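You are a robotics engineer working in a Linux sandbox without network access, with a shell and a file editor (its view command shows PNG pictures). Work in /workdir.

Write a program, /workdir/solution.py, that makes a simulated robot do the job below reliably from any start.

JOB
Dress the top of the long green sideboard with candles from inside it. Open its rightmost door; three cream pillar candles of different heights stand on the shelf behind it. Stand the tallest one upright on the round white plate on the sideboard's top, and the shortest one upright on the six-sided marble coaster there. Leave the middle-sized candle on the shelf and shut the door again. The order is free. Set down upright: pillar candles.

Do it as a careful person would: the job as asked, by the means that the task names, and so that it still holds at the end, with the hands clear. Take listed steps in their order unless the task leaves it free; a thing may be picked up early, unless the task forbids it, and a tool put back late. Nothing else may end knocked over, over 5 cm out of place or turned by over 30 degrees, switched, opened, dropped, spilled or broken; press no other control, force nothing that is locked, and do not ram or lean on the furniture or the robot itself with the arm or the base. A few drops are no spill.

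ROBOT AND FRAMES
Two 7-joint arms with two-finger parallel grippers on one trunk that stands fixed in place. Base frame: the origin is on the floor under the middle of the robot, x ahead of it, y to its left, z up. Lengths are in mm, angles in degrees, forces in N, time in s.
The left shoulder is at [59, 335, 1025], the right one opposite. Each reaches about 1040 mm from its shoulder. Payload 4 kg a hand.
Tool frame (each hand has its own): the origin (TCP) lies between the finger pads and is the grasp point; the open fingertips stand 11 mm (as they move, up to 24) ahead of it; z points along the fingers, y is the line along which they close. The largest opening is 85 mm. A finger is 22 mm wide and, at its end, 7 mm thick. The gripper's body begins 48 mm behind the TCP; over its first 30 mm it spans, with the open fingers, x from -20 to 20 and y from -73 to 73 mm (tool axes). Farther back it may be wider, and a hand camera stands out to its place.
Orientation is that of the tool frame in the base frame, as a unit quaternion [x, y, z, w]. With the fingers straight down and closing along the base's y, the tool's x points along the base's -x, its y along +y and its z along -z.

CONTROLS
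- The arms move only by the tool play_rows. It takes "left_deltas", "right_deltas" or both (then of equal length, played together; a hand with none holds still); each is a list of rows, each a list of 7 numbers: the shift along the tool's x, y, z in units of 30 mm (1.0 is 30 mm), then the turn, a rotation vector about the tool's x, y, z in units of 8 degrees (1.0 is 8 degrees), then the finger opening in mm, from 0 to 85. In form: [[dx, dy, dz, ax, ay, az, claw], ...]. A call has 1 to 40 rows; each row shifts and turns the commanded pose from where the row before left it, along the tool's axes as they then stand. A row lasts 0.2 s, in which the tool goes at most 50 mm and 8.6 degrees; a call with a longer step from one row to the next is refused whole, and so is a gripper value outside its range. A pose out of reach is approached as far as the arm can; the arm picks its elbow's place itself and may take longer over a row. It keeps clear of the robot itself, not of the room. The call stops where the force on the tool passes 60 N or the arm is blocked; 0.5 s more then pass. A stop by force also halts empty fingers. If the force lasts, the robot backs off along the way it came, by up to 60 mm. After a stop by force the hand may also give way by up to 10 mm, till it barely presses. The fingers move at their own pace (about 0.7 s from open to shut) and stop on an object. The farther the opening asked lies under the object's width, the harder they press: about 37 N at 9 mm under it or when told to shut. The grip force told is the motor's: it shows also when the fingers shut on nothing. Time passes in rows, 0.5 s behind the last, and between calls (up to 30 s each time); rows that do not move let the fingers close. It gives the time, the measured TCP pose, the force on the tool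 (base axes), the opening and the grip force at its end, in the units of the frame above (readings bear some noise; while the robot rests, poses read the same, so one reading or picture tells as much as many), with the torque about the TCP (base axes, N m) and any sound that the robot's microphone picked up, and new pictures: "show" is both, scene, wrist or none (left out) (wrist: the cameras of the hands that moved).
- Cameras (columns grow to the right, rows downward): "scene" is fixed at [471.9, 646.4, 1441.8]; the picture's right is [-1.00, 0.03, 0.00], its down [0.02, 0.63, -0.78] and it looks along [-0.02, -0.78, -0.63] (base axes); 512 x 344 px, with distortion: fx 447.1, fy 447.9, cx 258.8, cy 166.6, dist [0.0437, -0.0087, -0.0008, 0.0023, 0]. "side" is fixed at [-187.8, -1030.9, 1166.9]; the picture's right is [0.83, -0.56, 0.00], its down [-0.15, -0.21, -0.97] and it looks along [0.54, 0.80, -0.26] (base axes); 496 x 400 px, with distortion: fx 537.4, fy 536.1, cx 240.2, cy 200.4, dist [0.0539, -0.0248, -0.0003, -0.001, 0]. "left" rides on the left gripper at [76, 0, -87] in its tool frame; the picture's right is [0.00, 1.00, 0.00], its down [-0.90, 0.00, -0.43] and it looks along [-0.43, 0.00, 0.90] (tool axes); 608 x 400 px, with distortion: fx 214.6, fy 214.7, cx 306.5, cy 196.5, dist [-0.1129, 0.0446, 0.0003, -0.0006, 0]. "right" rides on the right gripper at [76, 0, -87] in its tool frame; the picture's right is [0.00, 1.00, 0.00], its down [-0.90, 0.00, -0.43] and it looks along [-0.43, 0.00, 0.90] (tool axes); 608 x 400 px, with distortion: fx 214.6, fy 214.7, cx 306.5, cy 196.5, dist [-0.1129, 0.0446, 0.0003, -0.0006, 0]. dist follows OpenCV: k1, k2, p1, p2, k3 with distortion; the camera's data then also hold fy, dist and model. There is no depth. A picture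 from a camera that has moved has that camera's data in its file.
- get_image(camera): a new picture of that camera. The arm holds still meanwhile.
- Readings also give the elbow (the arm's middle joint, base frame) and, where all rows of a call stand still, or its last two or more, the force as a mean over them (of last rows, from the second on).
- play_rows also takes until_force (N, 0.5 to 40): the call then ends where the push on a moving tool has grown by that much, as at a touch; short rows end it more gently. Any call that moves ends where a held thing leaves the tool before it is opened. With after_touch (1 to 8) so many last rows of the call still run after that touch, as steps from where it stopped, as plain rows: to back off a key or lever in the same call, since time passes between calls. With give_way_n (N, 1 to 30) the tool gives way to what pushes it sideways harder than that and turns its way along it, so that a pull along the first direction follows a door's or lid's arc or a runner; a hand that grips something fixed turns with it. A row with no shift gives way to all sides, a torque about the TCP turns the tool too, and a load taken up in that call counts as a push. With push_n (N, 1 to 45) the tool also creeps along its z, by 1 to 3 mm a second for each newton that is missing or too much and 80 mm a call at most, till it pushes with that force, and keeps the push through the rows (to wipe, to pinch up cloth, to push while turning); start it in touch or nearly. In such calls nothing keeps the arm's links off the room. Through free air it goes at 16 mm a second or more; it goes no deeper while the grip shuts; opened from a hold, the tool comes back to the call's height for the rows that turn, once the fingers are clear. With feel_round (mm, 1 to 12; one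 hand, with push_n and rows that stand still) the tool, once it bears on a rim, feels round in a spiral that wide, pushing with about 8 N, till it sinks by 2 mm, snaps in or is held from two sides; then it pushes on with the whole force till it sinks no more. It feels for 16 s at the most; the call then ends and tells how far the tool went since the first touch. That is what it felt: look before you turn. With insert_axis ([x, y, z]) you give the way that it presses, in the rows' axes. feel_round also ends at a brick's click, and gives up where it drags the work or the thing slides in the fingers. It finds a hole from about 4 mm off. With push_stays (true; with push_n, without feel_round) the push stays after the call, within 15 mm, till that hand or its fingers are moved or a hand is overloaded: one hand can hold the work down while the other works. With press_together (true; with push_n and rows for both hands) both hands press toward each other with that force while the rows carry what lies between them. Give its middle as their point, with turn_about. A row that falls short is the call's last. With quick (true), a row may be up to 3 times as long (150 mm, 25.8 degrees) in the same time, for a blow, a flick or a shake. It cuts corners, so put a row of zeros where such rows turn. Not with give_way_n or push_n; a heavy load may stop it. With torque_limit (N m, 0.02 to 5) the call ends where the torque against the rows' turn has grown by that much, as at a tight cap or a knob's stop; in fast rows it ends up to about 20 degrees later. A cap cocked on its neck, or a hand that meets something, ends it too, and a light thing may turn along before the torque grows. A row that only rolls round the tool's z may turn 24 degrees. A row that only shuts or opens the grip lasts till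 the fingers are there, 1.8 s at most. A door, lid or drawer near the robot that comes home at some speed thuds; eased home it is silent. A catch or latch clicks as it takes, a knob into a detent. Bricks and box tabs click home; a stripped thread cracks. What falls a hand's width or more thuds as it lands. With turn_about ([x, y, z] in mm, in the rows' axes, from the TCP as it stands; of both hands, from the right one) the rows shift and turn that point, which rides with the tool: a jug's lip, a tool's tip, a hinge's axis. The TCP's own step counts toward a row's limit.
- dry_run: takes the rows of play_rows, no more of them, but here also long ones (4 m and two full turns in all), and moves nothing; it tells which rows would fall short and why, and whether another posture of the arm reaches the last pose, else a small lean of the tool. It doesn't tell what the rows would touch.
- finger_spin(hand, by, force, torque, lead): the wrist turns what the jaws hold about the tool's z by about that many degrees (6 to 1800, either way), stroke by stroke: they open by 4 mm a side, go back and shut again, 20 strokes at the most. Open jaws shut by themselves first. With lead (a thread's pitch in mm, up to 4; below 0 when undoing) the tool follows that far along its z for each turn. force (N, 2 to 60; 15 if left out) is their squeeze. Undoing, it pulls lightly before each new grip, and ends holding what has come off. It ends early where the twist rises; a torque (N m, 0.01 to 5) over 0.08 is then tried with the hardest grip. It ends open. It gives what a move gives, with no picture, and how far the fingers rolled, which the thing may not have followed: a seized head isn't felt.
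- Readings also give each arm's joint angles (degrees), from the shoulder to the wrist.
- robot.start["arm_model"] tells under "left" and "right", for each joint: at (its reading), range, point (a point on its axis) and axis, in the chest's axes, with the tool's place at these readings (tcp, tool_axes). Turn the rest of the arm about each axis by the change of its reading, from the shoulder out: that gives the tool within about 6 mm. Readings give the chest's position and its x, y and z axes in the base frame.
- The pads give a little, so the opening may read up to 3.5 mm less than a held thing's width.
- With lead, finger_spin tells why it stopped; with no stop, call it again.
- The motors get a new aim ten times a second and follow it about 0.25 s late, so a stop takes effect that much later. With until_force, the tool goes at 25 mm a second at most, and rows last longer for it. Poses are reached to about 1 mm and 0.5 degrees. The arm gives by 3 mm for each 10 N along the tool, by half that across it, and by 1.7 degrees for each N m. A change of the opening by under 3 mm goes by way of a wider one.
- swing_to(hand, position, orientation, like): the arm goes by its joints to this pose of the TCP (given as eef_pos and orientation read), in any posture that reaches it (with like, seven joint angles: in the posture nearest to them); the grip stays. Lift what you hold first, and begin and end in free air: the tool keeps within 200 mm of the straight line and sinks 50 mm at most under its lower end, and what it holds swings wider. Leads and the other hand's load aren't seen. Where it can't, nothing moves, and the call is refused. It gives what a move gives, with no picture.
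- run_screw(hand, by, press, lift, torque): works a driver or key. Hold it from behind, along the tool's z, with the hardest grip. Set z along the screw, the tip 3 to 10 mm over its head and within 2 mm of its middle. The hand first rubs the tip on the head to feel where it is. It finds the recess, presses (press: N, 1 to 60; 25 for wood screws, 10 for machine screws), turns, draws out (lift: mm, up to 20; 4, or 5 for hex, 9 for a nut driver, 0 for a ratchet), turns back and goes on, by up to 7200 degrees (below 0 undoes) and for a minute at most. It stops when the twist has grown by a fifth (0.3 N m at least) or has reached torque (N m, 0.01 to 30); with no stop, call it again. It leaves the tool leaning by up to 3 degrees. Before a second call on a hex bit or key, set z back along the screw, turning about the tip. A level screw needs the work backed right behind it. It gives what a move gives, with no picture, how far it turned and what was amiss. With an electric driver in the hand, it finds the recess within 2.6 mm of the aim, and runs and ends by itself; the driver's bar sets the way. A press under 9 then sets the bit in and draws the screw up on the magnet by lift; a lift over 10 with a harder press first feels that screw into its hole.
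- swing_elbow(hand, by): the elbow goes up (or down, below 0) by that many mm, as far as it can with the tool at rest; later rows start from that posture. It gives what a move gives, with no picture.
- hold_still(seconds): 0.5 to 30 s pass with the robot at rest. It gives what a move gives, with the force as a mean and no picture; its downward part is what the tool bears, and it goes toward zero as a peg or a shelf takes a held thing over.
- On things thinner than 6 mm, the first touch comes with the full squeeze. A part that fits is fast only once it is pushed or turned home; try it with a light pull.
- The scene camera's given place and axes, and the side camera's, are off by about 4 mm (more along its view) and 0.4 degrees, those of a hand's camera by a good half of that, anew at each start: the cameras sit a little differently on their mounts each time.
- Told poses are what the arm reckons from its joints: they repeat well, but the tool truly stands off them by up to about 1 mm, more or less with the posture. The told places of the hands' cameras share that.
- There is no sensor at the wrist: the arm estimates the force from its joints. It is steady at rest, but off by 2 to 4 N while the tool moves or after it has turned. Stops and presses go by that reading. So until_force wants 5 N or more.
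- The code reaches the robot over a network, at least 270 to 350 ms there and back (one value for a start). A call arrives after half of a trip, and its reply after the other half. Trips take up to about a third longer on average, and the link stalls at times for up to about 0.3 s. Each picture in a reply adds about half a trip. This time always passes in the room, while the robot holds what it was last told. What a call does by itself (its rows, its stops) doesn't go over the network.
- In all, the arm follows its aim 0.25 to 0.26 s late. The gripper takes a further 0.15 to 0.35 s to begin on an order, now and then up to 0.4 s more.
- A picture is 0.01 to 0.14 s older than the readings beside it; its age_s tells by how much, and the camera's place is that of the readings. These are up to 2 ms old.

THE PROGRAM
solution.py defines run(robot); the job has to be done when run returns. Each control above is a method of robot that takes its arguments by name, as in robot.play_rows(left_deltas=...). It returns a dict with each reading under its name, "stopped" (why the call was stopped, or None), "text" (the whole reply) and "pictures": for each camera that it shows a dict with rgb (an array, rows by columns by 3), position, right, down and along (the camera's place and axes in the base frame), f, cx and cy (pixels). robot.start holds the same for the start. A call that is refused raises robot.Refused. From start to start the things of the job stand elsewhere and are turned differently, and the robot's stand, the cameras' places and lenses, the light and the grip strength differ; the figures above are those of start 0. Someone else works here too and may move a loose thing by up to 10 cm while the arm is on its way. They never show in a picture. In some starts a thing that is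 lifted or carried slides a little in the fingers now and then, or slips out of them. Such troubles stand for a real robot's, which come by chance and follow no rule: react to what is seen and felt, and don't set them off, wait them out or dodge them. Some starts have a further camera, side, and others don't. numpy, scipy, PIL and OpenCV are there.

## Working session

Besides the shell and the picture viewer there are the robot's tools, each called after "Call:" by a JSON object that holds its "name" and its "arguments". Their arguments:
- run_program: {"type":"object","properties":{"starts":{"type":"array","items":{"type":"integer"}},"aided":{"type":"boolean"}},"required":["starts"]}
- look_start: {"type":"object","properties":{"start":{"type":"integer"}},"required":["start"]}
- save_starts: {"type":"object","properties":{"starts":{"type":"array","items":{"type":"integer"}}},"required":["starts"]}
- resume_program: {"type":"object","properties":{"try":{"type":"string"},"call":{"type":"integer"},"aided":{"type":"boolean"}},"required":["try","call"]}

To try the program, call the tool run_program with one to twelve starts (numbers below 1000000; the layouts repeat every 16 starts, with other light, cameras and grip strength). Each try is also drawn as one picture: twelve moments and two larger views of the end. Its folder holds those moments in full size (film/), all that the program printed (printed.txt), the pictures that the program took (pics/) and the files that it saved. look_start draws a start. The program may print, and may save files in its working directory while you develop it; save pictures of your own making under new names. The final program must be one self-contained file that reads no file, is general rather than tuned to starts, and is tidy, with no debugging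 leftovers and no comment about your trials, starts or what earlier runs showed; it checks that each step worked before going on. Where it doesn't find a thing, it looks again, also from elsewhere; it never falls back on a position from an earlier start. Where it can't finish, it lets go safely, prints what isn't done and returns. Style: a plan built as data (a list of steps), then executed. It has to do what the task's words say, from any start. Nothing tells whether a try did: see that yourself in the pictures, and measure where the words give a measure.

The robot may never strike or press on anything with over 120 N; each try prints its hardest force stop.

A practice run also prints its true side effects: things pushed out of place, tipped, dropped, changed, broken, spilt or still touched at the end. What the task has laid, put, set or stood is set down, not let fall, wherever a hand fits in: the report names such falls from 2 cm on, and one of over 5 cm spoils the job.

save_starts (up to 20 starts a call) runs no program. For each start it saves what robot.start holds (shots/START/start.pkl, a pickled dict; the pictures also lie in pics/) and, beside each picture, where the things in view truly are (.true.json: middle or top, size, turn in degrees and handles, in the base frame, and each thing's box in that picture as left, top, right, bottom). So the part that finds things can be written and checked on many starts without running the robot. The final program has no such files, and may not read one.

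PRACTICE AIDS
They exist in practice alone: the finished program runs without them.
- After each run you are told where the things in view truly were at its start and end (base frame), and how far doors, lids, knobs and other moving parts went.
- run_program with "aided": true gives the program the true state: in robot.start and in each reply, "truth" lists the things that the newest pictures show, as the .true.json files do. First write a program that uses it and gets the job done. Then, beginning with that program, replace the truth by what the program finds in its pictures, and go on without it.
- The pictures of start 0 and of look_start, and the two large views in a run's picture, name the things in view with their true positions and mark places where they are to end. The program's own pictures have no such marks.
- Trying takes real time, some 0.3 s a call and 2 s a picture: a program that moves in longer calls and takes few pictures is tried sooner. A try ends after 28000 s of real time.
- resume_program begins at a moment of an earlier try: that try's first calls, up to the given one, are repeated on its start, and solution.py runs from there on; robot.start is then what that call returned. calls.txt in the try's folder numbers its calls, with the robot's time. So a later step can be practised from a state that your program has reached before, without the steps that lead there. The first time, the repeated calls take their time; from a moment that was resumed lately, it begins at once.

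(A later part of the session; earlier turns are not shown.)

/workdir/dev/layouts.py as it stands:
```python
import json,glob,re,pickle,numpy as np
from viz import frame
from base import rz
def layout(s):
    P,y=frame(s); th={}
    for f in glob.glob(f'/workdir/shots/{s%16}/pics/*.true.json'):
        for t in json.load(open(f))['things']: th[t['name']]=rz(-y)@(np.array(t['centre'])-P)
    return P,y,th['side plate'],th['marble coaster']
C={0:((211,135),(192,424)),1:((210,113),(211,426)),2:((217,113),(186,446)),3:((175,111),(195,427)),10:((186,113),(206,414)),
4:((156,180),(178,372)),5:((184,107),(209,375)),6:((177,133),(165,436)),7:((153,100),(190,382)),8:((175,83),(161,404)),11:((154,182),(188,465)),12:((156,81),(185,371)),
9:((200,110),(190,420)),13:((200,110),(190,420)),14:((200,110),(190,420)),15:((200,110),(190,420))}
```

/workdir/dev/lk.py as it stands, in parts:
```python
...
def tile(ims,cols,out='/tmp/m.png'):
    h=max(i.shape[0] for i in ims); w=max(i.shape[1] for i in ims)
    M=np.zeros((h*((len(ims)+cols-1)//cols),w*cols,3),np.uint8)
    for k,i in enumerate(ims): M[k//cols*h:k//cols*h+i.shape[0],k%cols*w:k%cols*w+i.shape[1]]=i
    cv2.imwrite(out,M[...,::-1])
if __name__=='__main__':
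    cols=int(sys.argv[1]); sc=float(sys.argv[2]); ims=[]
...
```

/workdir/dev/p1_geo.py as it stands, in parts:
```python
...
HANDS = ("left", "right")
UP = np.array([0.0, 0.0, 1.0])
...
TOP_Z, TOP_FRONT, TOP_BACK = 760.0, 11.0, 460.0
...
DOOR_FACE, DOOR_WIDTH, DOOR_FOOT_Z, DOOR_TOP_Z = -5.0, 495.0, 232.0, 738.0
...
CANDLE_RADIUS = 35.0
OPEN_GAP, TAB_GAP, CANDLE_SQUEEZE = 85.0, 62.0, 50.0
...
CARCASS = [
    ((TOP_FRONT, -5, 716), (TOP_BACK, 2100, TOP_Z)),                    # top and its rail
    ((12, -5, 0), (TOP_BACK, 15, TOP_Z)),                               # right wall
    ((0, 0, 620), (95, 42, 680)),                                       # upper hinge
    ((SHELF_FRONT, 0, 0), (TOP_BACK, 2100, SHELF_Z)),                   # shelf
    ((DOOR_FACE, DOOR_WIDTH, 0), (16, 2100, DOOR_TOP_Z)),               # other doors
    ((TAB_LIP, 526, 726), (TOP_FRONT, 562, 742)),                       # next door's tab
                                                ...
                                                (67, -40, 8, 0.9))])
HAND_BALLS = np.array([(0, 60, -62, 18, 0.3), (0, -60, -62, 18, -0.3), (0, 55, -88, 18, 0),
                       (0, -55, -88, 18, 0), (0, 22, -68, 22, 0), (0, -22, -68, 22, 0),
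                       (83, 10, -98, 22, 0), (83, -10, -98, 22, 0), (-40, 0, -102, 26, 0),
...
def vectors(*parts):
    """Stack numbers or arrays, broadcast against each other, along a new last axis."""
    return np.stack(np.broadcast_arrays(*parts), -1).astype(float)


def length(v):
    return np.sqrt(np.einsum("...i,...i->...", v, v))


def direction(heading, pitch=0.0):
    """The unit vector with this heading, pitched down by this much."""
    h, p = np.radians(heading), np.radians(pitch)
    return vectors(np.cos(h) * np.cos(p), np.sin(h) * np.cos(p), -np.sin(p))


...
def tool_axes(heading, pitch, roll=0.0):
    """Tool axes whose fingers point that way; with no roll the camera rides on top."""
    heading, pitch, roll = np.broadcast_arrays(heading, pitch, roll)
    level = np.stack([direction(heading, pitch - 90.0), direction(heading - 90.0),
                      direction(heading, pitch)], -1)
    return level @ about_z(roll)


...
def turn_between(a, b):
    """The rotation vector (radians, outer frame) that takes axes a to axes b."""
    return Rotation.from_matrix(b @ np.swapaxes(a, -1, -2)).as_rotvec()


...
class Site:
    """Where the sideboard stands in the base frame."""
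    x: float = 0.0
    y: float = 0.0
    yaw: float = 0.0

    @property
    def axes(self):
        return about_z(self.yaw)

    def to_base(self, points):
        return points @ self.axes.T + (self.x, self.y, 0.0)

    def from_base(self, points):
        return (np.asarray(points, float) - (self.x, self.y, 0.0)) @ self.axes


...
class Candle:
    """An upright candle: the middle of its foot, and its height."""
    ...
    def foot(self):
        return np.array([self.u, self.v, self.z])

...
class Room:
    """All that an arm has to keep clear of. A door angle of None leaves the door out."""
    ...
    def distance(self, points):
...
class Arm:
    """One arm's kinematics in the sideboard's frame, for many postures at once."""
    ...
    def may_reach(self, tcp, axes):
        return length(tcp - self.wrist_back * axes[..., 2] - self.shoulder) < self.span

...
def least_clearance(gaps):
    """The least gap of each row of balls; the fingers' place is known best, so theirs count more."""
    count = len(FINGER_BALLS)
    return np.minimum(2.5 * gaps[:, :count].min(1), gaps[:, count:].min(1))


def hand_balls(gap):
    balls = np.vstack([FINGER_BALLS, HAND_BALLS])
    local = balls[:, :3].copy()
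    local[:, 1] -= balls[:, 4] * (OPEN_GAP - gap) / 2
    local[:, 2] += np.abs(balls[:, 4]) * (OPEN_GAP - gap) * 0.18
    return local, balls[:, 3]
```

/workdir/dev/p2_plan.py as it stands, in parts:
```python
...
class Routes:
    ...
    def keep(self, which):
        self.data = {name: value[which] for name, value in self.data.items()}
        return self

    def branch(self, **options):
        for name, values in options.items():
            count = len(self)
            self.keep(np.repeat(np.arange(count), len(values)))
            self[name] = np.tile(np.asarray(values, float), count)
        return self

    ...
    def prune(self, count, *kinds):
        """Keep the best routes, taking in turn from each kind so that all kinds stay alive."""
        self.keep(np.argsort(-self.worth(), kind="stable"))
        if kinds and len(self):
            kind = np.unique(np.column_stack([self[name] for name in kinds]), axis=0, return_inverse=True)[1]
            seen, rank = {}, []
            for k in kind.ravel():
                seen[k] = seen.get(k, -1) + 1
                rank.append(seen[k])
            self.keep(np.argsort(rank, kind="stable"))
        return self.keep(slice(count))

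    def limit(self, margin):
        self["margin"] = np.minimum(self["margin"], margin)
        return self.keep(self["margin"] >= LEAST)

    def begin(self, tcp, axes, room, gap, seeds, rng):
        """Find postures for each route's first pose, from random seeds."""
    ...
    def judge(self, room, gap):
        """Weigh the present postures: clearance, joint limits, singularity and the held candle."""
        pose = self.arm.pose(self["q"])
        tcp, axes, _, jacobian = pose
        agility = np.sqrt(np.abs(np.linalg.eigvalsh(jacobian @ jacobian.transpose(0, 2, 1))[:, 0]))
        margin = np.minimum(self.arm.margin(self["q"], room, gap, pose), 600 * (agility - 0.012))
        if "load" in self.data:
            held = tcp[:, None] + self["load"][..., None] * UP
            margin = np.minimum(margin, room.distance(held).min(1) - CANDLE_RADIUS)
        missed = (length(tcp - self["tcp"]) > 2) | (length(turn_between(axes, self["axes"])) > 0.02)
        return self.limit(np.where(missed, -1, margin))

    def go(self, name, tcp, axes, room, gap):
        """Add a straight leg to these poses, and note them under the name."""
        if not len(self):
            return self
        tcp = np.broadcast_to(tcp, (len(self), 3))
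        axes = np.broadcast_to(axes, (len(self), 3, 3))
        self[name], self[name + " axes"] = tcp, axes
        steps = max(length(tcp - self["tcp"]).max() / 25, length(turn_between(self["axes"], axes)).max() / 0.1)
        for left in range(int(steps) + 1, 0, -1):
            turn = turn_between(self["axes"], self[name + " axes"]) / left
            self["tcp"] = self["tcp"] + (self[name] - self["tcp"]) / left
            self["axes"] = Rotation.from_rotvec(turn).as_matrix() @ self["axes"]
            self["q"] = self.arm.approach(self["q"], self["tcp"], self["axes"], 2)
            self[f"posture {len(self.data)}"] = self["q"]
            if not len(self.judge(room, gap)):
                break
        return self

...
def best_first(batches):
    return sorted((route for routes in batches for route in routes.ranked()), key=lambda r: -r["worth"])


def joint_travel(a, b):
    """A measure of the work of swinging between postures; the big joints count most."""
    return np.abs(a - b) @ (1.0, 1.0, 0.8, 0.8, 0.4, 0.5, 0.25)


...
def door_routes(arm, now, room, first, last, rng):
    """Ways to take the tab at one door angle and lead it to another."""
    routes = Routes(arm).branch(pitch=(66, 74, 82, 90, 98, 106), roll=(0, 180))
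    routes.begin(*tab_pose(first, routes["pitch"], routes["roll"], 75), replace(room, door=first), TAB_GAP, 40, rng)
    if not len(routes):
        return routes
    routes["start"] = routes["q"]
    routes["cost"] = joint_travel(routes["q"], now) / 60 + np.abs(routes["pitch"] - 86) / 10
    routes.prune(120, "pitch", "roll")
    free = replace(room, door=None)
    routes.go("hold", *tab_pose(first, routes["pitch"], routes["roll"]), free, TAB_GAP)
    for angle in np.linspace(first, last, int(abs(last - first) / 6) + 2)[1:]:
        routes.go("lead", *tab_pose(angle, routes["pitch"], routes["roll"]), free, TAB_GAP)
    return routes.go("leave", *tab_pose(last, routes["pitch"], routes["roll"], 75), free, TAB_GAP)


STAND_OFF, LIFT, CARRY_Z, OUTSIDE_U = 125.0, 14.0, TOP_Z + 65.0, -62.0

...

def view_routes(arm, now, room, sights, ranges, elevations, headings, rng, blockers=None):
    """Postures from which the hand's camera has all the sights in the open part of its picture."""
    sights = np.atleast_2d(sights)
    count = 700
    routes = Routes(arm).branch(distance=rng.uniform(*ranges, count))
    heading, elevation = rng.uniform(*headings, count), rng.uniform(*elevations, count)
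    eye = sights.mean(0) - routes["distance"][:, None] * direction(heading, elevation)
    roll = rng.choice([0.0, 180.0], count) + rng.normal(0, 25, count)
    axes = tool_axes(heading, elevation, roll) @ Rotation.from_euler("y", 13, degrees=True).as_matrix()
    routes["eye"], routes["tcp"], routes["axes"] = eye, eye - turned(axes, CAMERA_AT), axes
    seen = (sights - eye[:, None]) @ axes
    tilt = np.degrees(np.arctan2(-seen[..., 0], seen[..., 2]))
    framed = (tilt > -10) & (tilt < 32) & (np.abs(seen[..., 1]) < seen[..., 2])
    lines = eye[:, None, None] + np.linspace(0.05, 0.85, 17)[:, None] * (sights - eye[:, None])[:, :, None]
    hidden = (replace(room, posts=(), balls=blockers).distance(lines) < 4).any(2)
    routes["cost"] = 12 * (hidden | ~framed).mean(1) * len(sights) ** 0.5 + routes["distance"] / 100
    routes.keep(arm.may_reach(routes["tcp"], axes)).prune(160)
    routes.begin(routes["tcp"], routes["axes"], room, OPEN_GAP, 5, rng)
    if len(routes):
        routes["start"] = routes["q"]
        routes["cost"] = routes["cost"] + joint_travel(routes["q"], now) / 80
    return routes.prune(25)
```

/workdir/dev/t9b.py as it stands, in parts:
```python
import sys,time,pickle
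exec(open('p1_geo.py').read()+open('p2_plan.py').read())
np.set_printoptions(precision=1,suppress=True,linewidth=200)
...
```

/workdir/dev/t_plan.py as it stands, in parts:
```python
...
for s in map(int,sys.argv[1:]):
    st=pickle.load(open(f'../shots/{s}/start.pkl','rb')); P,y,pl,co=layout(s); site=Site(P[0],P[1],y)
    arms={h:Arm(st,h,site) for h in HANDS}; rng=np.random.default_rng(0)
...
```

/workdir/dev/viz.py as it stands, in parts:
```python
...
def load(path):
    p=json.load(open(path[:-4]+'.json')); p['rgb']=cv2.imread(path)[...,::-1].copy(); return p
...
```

View /tmp/m.png

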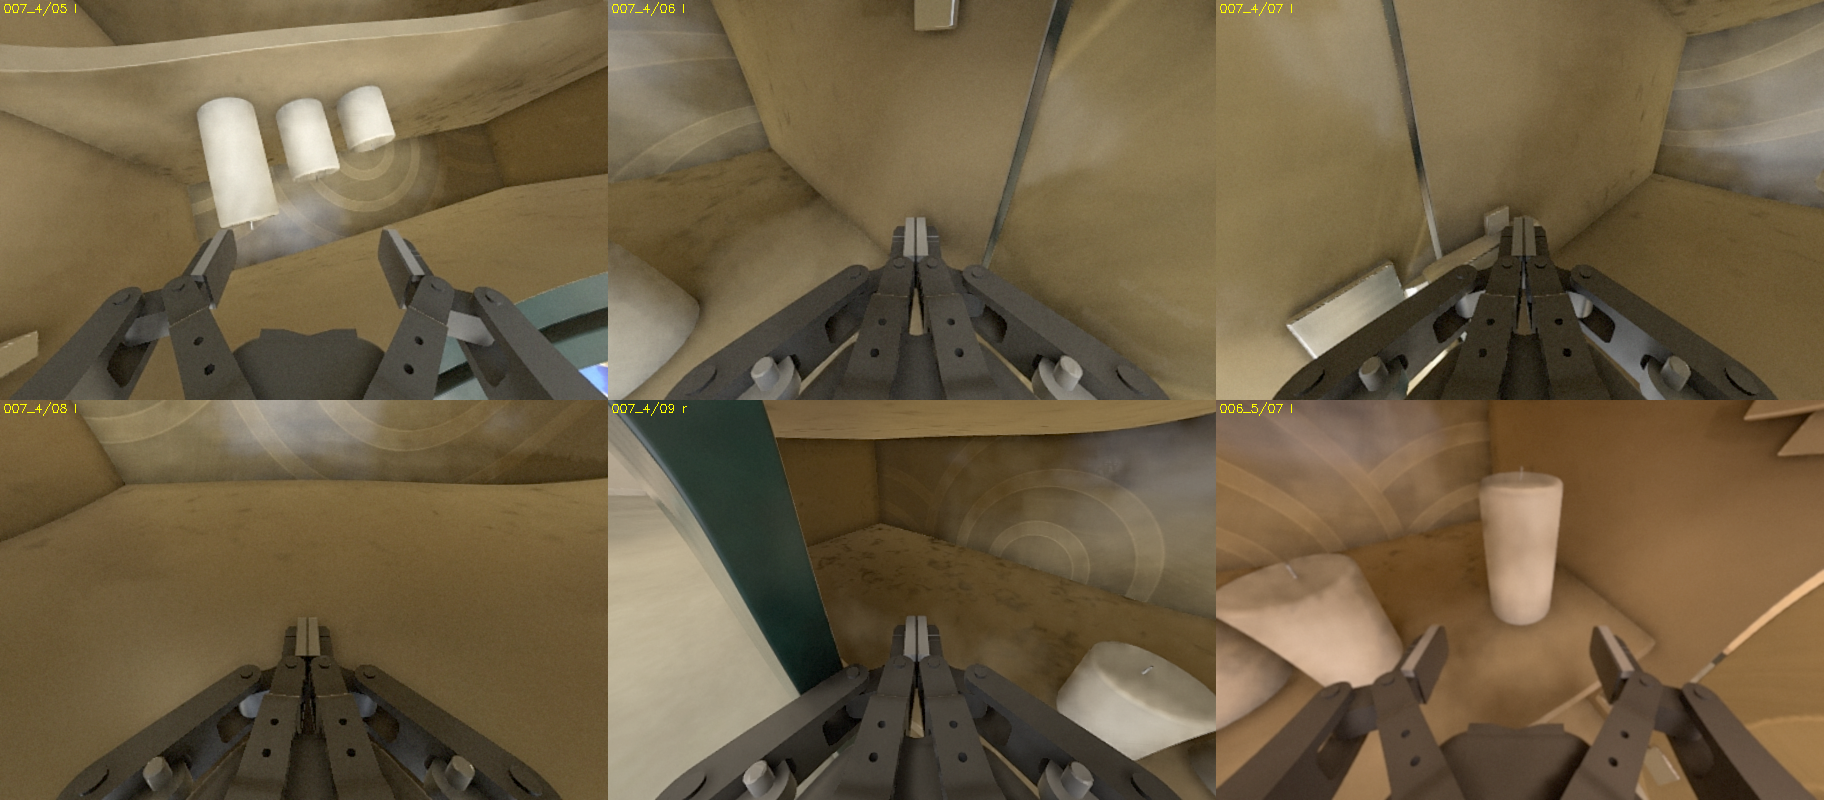

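```bash
cd /workdir/dev; python3 - <<'E'
s=open('p1_geo.py').read()
s=s.replace("""    ((TOP_FRONT, -5, 716), (TOP_BACK, 2100, TOP_Z)),                    # top and its rail
    ((12, -5, 0), (TOP_BACK, 15, TOP_Z)),                               # right wall
    ((0, 0, 620), (95, 42, 680)),                                       # upper hinge
""","""    ((TOP_FRONT, -5, 717), (TOP_BACK, 2100, TOP_Z)),                    # top
    ((12, -5, 0), (TOP_BACK, 9, TOP_Z)),                                # right wall
    ((0, 0, 622), (90, 36, 678)),                                       # upper hinge
""").replace("((DOOR_FACE, DOOR_WIDTH, 0), (16, 2100, DOOR_TOP_Z)),               # other doors","((DOOR_FACE, 503, 0), (16, 2100, DOOR_TOP_Z)),                      # other doors")
s=s.replace("(0, 60, -62, 18, 0.3), (0, -60, -62, 18, -0.3), (0, 55, -88, 18, 0),\n                       (0, -55, -88, 18, 0)","(0, 56, -63, 17, 0.4), (0, -56, -63, 17, -0.4), (0, 54, -88, 17, 0),\n                       (0, -54, -88, 17, 0)")
s=s.replace('''    @property
    def post(self):
        return self.u, self.v, CANDLE_RADIUS, self.z, self.z + self.height
''','''    @property
    def inside(self):
        return self.z < DOOR_TOP_Z

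    def post(self, slack=0.0):
        return self.u, self.v, CANDLE_RADIUS - slack, self.z, self.z + self.height
''')
open('p1_geo.py','w').write(s)

s=open('p2_plan.py').read()
a=s.index("STAND_OFF, LIFT"); b=s.index("def view_routes")
new='''LIFT, CARRY_Z, OUTSIDE_U = 14.0, TOP_Z + 65.0, -62.0
HELD_GAP = 2 * CANDLE_RADIUS


def grip_pose(grip, place):
    """The tool pose that holds an upright candle at a place: its foot's u, v, z and the hand's heading.

    A grip has the tool's pitch and roll, the TCP's `rise` over the foot and how far the candle's
    axis stands `ahead` of the TCP.
    """
    rise, ahead, heading = np.asarray(grip["rise"]), np.asarray(grip["ahead"]), place[..., 3]
    return (place[..., :3] + rise[..., None] * UP - ahead[..., None] * direction(heading),
            tool_axes(heading, grip["pitch"], grip["roll"]))


def drawn_back(place, back, rise=0.0, bearing=0.0):
    """The place that lies this far back from another, against its heading turned by the bearing."""
    way = direction(place[..., 3] + bearing)
    return place + vectors(-back * way[..., 0], -back * way[..., 1], rise, 0.0)


def hand_margin(grip, place, room, gap):
    tcp, axes = grip_pose(grip, place)
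    local, radii = hand_balls(gap)
    return least_clearance(room.distance(tcp[:, None] + local @ axes.transpose(0, 2, 1)) - radii)


class CandleRoutes(Routes):
    """Routes that go from place to place with one grip."""

    def lead(self, name, place, room, gap):
        if len(self):
            self[name] = self["place"] = np.broadcast_to(place, (len(self), 4))
            self.go(*grip_pose(self, self["place"]), room, gap)
        return self

    def take_load(self, height):
        """From here on the routes carry the candle, as three balls along its axis."""
        heights = np.linspace(CANDLE_RADIUS + 25, max(height - 22, CANDLE_RADIUS + 25), 3)
        centres = vectors(self["ahead"][:, None], 0.0, heights - self["rise"][:, None])
        self["load"] = centres @ tool_axes(0.0, self["pitch"], self["roll"])

    def choose_grips(self, candle, room, gap):
        """Branch over the side grips of a candle that leave room for the hand."""
        self.branch(heading=np.arange(-75, 76, 5), pitch=np.arange(6, 39, 4), roll=(0, 180),
                    under=(22, 30, 42, 60, 75), ahead=(0, 6))
        pitch, under, ahead = np.radians(self["pitch"]), self["under"], self["ahead"]
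        palm_to_rim = 48 - (CANDLE_RADIUS - ahead) * np.cos(pitch) - under * np.sin(pitch)
        palm_to_side = 48 * np.cos(pitch) - 20 * np.sin(pitch) - CANDLE_RADIUS + ahead
        self["rise"] = candle.height - under
        self["place"] = vectors(*candle.foot, self["heading"])
        self["cost"] = (np.abs(self["pitch"] - 18) / 8 + self["roll"] / 40 + ahead / 4 + np.maximum(42 - under, 0) / 3
                        + np.abs(self["rise"] - 0.55 * candle.height) / 15)
        self.keep((self["rise"] >= 0.4 * candle.height) & (np.maximum(palm_to_rim, palm_to_side) >= 2))
        self.keep(self.arm.may_reach(*grip_pose(self, self["place"])))
        self.limit(hand_margin(self, self["place"], room, gap))
        self.limit(hand_margin(self, drawn_back(self["place"], 0, LIFT), room, HELD_GAP))
        self.limit(hand_margin(self, drawn_back(self["place"], 50), room, gap))
        self["tier"] = self["pitch"] // 14
        return self.prune(170, "heading", "roll", "tier")

    def add_way_in(self, now, room, candle, gap, rng):
        """Find the way from free air to each grip, planned backward from the grip."""
        self.begin(*grip_pose(self, self["place"]), room, gap, 14, rng)
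        if not len(self):
            return self
        self["grip"], self["grip q"] = self["place"], self["q"]
        self["cost"] = self["cost"] + joint_travel(self["q"], now) / 100
        self.prune(200, "heading", "roll", "tier").branch(reach=(60, 125))
        self["cost"] = self["cost"] + (125 - self["reach"]) / 30
        self.lead("stand off", drawn_back(self["grip"], self["reach"]), room, gap)
        if candle.inside:
            self.prune(110, "heading", "roll").branch(aside=(-70, 0, 70, 140), veer=(0, 0.5))
            self["cost"] = self["cost"] + np.abs(self["aside"]) / 200 + self["veer"]
            place = self["place"]
            self.lead("entry", vectors(OUTSIDE_U, place[:, 1] + self["aside"], place[:, 2] + 15,
                                       place[:, 3] * (1 - self["veer"])), room, gap)
        else:
            self.lead("entry", drawn_back(self["place"], 20, 40), room, gap)
        self["start"] = self["q"]
        self.prune(70, "heading", "roll")
        if len(self):
            self["q"], self["place"] = self["grip q"], self["grip"]
            self["tcp"], self["axes"] = grip_pose(self, self["grip"])
        return self

    def add_way_out(self, room):
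        """Draw the lifted candle out of the cupboard and raise it over the top's edge."""
        self.branch(back=(40, 100), bearing=(-55, 0, 55))
        self["cost"] = self["cost"] + np.abs(self["bearing"]) / 55
        self.lead("drawn", drawn_back(self["place"], self["back"], 0, self["bearing"]), room, HELD_GAP)
        self.prune(70, "heading", "roll", "bearing").branch(shift=(-130, -60, 0, 60, 130), swerve=(-25, 0, 25))
        self["cost"] = self["cost"] + np.abs(self["shift"]) / 150 + np.abs(self["swerve"]) / 50
        place = self["place"] + vectors(0.0, self["shift"], 0.0, self["swerve"])
        self.lead("outside", vectors(OUTSIDE_U, *place.T[1:]), room, HELD_GAP)
        self["facing"] = self["place"][:, 3] // 10
        place = self.prune(200, "facing", "shift", "roll")["place"]
        self.lead("raised", vectors(OUTSIDE_U, place[:, 1], CARRY_Z, place[:, 3]), room, HELD_GAP)
        return self.prune(50, "facing", "roll", "tier")

    def add_way_down(self, room, spot):
        """Carry the raised candle over a spot, set it down there and draw the open hand back."""
        self.branch(last=np.arange(-75, 76, 15), lead_in=(0, 110))
        self["cost"] = self["cost"] + np.abs(self["last"] - self["place"][:, 3]) / 60 + self["lead_in"] / 200
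        self["down"] = vectors(*spot, self["last"])
        self.keep(self.arm.may_reach(*grip_pose(self, self["down"])))
        self.limit(hand_margin(self, self["down"], room, OPEN_GAP))
        self.lead("before", drawn_back(self["down"], self["lead_in"], CARRY_Z - spot[2]), room, HELD_GAP)
        self.lead("over", drawn_back(self["down"], 0, CARRY_Z - spot[2]), room, HELD_GAP)
        self.lead("down", self["down"], room, HELD_GAP)
        self.data.pop("load")
        return self.lead("away", drawn_back(self["down"], 110, 20), room, OPEN_GAP)


def fetch_routes(arm, now, room, candle, spot, gap, rng):
    """Ways for one arm to fetch a candle from the shelf or the top and stand it on a spot."""
    routes = CandleRoutes(arm, gap=gap).choose_grips(candle, room, gap)
    if not len(routes) or not len(routes.add_way_in(now, room, candle, gap, rng)):
        return routes
    routes.take_load(candle.height)
    routes.lead("lifted", drawn_back(routes["grip"], 0, LIFT), room, HELD_GAP)
    if candle.inside:
        routes.add_way_out(room)
    else:
        routes.lead("raised", drawn_back(routes["grip"], 0, CARRY_Z - candle.z), room, HELD_GAP)
    return routes.add_way_down(room, spot)


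def placing_routes(arm, now, room, grip, place, height, spot):
    """Ways to stand a candle on a spot from the place where it is now held aloft."""
    tcp, axes = grip_pose(grip, place)
    routes = CandleRoutes(arm, q=now, tcp=tcp, axes=axes, place=place, **grip)
    routes.take_load(height)
    return routes.add_way_down(room, spot)


'''
s=s[:a]+new+s[b:]
s=s.replace('''    def go(self, name, tcp, axes, room, gap):
        """Add a straight leg to these poses, and note them under the name."""
        if not len(self):
            return self
        tcp = np.broadcast_to(tcp, (len(self), 3))
        axes = np.broadcast_to(axes, (len(self), 3, 3))
        self[name], self[name + " axes"] = tcp, axes
        steps = max(length(tcp - self["tcp"]).max() / 25, length(turn_between(self["axes"], axes)).max() / 0.1)
        for left in range(int(steps) + 1, 0, -1):
            turn = turn_between(self["axes"], self[name + " axes"]) / left
            self["tcp"] = self["tcp"] + (self[name] - self["tcp"]) / left
''','''    def go(self, tcp, axes, room, gap):
        """Add a straight leg to these poses."""
        if not len(self):
            return self
        self["goal"], self["goal axes"] = tcp, axes
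        steps = max(length(tcp - self["tcp"]).max() / 25, length(turn_between(self["axes"], axes)).max() / 0.1)
        for left in range(int(steps) + 1, 0, -1):
            turn = turn_between(self["axes"], self["goal axes"]) / left
            self["tcp"] = self["tcp"] + (self["goal"] - self["tcp"]) / left
''')
s=s.replace('routes.go("hold", *','routes.go(*').replace('routes.go("lead", *','routes.go(*').replace('routes.go("leave", *','routes.go(*')
s=s.replace('''            self.keep(np.repeat(np.arange(count), len(values)))
            self[name] = np.tile(np.asarray(values, float), count)''','''            self.keep(np.repeat(np.arange(count), len(values)))
            self[name] = np.tile(np.asarray(values, float), count)''')
s=s.replace('''held = tcp[:, None] + self["load"][..., None] * UP''','''held = tcp[:, None] + self["load"] @ axes.transpose(0, 2, 1)''')
s=s.replace("self.keep(np.argsort(rank, kind=\"stable\"))","self.keep(np.argsort(rank, kind=\"stable\"))")
open('p2_plan.py','w').write(s)
s=open('layouts.py').read().replace("9:((200,110),(190,420))","9:((213,190),(213,385))")
open('layouts.py','w').write(s)
E
cat > t_mc.py <<'E'
import sys,time
exec(open('p1_geo.py').read()+open('p2_plan.py').read())
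from layouts import *
np.set_printoptions(precision=0,suppress=True,linewidth=200)
DOORS={0:69,45:80,-45:73}
def solve(arms,site,ang,c,others,spot,stands,rng):
    for slack,gap in((0,85),(7,79)):
        room=Room(site,ang,tuple(o.post(slack) for o in others)+stands)
        r=best_first([fetch_routes(arms[h],arms[h].home,room,c,spot,gap,rng) for h in HANDS])
        if r and (r[0]['margin']>4 or slack): return slack,r[0]
    return None,None
def show(x):
    return f"sl{x[0]} {x[1]['hand'][0]} "+' '.join(f"{k[:3]}={x[1][k]:.0f}" for k in('margin','heading','pitch','roll','under','ahead','reach','bearing','last')) if x[1] else 'NONE'
if __name__=='__main__':
  which,n=sys.argv[1],int(sys.argv[2])
  for s in map(int,sys.argv[3:]):
    st=pickle.load(open(f'../shots/{s}/start.pkl','rb')); P,y,pl,co=layout(s); site=Site(P[0],P[1],y)
    arms={h:Arm(st,h,site) for h in HANDS}; rng=np.random.default_rng(s); prng=np.random.default_rng(100+s)
    tall=Candle(*C[s][0],475,140);short=Candle(*C[s][1],475,75);mid=Candle(187,280,475,100)
    stands=((*pl[:2],100,760,779),(*co[:2],50,760,768))
    for k in range(max(n,1)):
      for w in which:
        c,o,spot=(tall,[short,mid],np.r_[pl[:2],766]) if w=='t' else (short,[mid,Candle(*pl[:2],766,140)],np.r_[co[:2],768])
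        while n:
            p=c.foot+prng.uniform(60,100)*direction(prng.uniform(0,360))
            if p[0]>120 and p[1]>55 and all(length(p-x.foot)>80 for x in o): c=replace(c,u=p[0],v=p[1]); break
        t=time.time(); x=solve(arms,site,DOORS[y],c,o,spot,stands,rng)
        print(s,w,c.foot[:2],show(x),'%.0fs'%(time.time()-t),flush=True)
E
export OMP_NUM_THREADS=1 OPENBLAS_NUM_THREADS=1; (python3 t_mc.py ts 0 0 1 2 3 4 5 > /tmp/a.txt 2>&1 &  python3 t_mc.py ts 0 9 6 7 8 11 12 14 > /tmp/b.txt 2>&1; wait); cat /tmp/a.txt /tmp/b.txt
```

```text
0 t [211 135] sl0 r mar=12 hea=-20 pit=14 rol=0 und=60 ahe=0 rea=125 bea=0 las=-45 3s
0 s [192 424] sl0 l mar=22 hea=10 pit=30 rol=0 und=42 ahe=6 rea=125 bea=0 las=15 3s
1 t [210 113] sl0 l mar=12 hea=-30 pit=18 rol=0 und=60 ahe=0 rea=125 bea=0 las=-60 3s
1 s [211 426] sl0 l mar=20 hea=10 pit=30 rol=0 und=42 ahe=6 rea=125 bea=0 las=15 2s
2 t [217 113] sl0 r mar=12 hea=-15 pit=22 rol=0 und=75 ahe=0 rea=125 bea=0 las=-15 3s
2 s [186 446] sl0 l mar=22 hea=15 pit=30 rol=0 und=42 ahe=6 rea=125 bea=0 las=15 1s
3 t [175 111] sl0 r mar=12 hea=-30 pit=18 rol=0 und=75 ahe=0 rea=125 bea=0 las=-30 3s
3 s [195 427] sl0 l mar=22 hea=10 pit=30 rol=0 und=42 ahe=6 rea=125 bea=0 las=15 2s
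4 t [156 180] sl0 r mar=12 hea=-15 pit=18 rol=0 und=75 ahe=0 rea=125 bea=0 las=-15 3s
4 s [178 372] sl0 r mar=19 hea=-10 pit=26 rol=0 und=42 ahe=6 rea=125 bea=0 las=15 3s
5 t [184 107] sl0 r mar=12 hea=-25 pit=14 rol=0 und=60 ahe=0 rea=125 bea=0 las=-30 4s
5 s [209 375] sl0 l mar=20 hea=-15 pit=22 rol=0 und=30 ahe=6 rea=60 bea=0 las=15 4s
9 t [213 190] sl0 r mar=12 hea=-5 pit=14 rol=180 und=22 ahe=0 rea=125 bea=0 las=0 2s
9 s [213 385] sl7 r mar=5 hea=5 pit=30 rol=0 und=30 ahe=6 rea=125 bea=0 las=0 1s
6 t [177 133] sl0 l mar=12 hea=-35 pit=14 rol=0 und=60 ahe=0 rea=125 bea=0 las=-30 3s
6 s [165 436] sl0 l mar=13 hea=15 pit=26 rol=0 und=42 ahe=6 rea=125 bea=0 las=-15 2s
7 t [153 100] sl0 r mar=12 hea=-15 pit=18 rol=0 und=75 ahe=0 rea=125 bea=0 las=-15 3s
7 s [190 382] sl0 r mar=22 hea=-5 pit=30 rol=0 und=42 ahe=6 rea=125 bea=0 las=0 3s
8 t [175  83] sl0 l mar=12 hea=-45 pit=10 rol=0 und=60 ahe=0 rea=125 bea=0 las=-45 3s
8 s [161 404] sl0 r mar=22 hea=15 pit=26 rol=0 und=42 ahe=6 rea=125 bea=0 las=-15 3s
11 t [154 182] sl0 r mar=12 hea=-15 pit=18 rol=0 und=75 ahe=0 rea=125 bea=0 las=-15 3s
11 s [188 465] sl0 l mar=22 hea=20 pit=30 rol=0 und=42 ahe=6 rea=125 bea=0 las=15 3s
12 t [156  81] sl0 r mar=12 hea=-25 pit=18 rol=0 und=75 ahe=0 rea=125 bea=0 las=-30 3s
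12 s [185 371] sl0 l mar=14 hea=-10 pit=26 rol=0 und=42 ahe=6 rea=125 bea=0 las=-15 4s
14 t [200 110] sl0 r mar=12 hea=-15 pit=18 rol=0 und=60 ahe=0 rea=125 bea=0 las=-15 5s
14 s [190 420] sl0 l mar=22 hea=10 pit=30 rol=0 und=42 ahe=6 rea=125 bea=0 las=15 3s
```

```bash
cd /workdir/dev; python3 - <<'E'
s=open('p2_plan.py').read()
s=s.replace('''        self.lead("down", self["down"], room, HELD_GAP)
        self.data.pop("load")
''','''        self.data.pop("load")
        self.lead("down", self["down"], room, HELD_GAP)
''')
open('p2_plan.py','w').write(s)
E
export OMP_NUM_THREADS=1 OPENBLAS_NUM_THREADS=1; (python3 t_mc.py t 9 0 1 2 3 4 5 > /tmp/a.txt 2>&1 &  python3 t_mc.py t 9 9 6 7 8 11 12 > /tmp/b.txt 2>&1; wait); cat /tmp/a.txt /tmp/b.txt > /tmp/c.txt; wc -l /tmp/c.txt; grep -E "NONE|sl7|mar=[0-4] |rol=180" /tmp/c.txt
```

```text
108 /tmp/c.txt
0 t [288.  86.] sl7 r mar=3 hea=-10 pit=10 rol=180 und=22 ahe=6 rea=125 bea=0 las=-30 3s
0 t [243. 216.] sl0 r mar=11 hea=5 pit=10 rol=180 und=22 ahe=0 rea=125 bea=55 las=-15 1s
0 t [310. 122.] NONE 0s
1 t [273.  80.] NONE 0s
1 t [287. 128.] NONE 0s
2 t [314. 110.] NONE 0s
2 t [268. 196.] sl0 r mar=5 hea=5 pit=14 rol=180 und=30 ahe=6 rea=125 bea=0 las=-15 1s
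2 t [276. 190.] NONE 0s
2 t [297. 141.] NONE 0s
4 t [238. 213.] sl0 r mar=11 hea=5 pit=10 rol=180 und=22 ahe=0 rea=125 bea=55 las=0 3s
4 t [218. 199.] sl0 r mar=13 hea=5 pit=10 rol=180 und=22 ahe=0 rea=125 bea=0 las=0 3s
5 t [205. 180.] sl0 r mar=20 hea=5 pit=18 rol=180 und=42 ahe=6 rea=125 bea=0 las=-15 4s
5 t [225. 178.] sl0 r mar=20 hea=5 pit=10 rol=180 und=22 ahe=0 rea=125 bea=0 las=0 4s
9 t [295. 190.] sl0 r mar=9 hea=5 pit=6 rol=180 und=22 ahe=0 rea=125 bea=0 las=0 1s
9 t [278. 263.] NONE 0s
9 t [276. 242.] sl0 r mar=6 hea=15 pit=10 rol=180 und=22 ahe=6 rea=125 bea=55 las=-15 1s
9 t [299. 231.] sl0 r mar=8 hea=15 pit=6 rol=180 und=22 ahe=0 rea=60 bea=55 las=-15 1s
6 t [273. 158.] sl0 l mar=7 hea=-20 pit=6 rol=180 und=22 ahe=6 rea=125 bea=0 las=-15 1s
6 t [240. 208.] sl0 l mar=8 hea=-10 pit=10 rol=180 und=22 ahe=0 rea=125 bea=55 las=-15 1s
6 t [203. 201.] sl0 r mar=10 hea=0 pit=14 rol=180 und=22 ahe=0 rea=125 bea=55 las=0 3s
6 t [246. 158.] sl0 l mar=12 hea=-20 pit=10 rol=180 und=22 ahe=0 rea=125 bea=0 las=-15 1s
6 t [255. 169.] sl0 l mar=12 hea=-15 pit=10 rol=180 und=22 ahe=0 rea=125 bea=0 las=-15 1s
6 t [235. 214.] sl0 l mar=10 hea=-5 pit=14 rol=180 und=22 ahe=6 rea=125 bea=55 las=0 1s
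6 t [245. 156.] sl0 l mar=13 hea=-20 pit=10 rol=180 und=22 ahe=0 rea=125 bea=0 las=-15 1s
7 t [241.  87.] sl0 l mar=5 hea=-40 pit=6 rol=180 und=30 ahe=6 rea=125 bea=0 las=-45 1s
8 t [213. 175.] sl0 l mar=16 hea=-10 pit=14 rol=180 und=22 ahe=0 rea=125 bea=0 las=-15 3s
11 t [244. 164.] sl0 l mar=12 hea=-20 pit=10 rol=180 und=22 ahe=0 rea=125 bea=0 las=-15 2s
11 t [224. 154.] sl0 l mar=16 hea=-15 pit=14 rol=180 und=30 ahe=6 rea=125 bea=0 las=-45 1s
11 t [238. 134.] sl7 l mar=10 hea=-25 pit=14 rol=0 und=60 ahe=0 rea=125 bea=0 las=-30 3s
```

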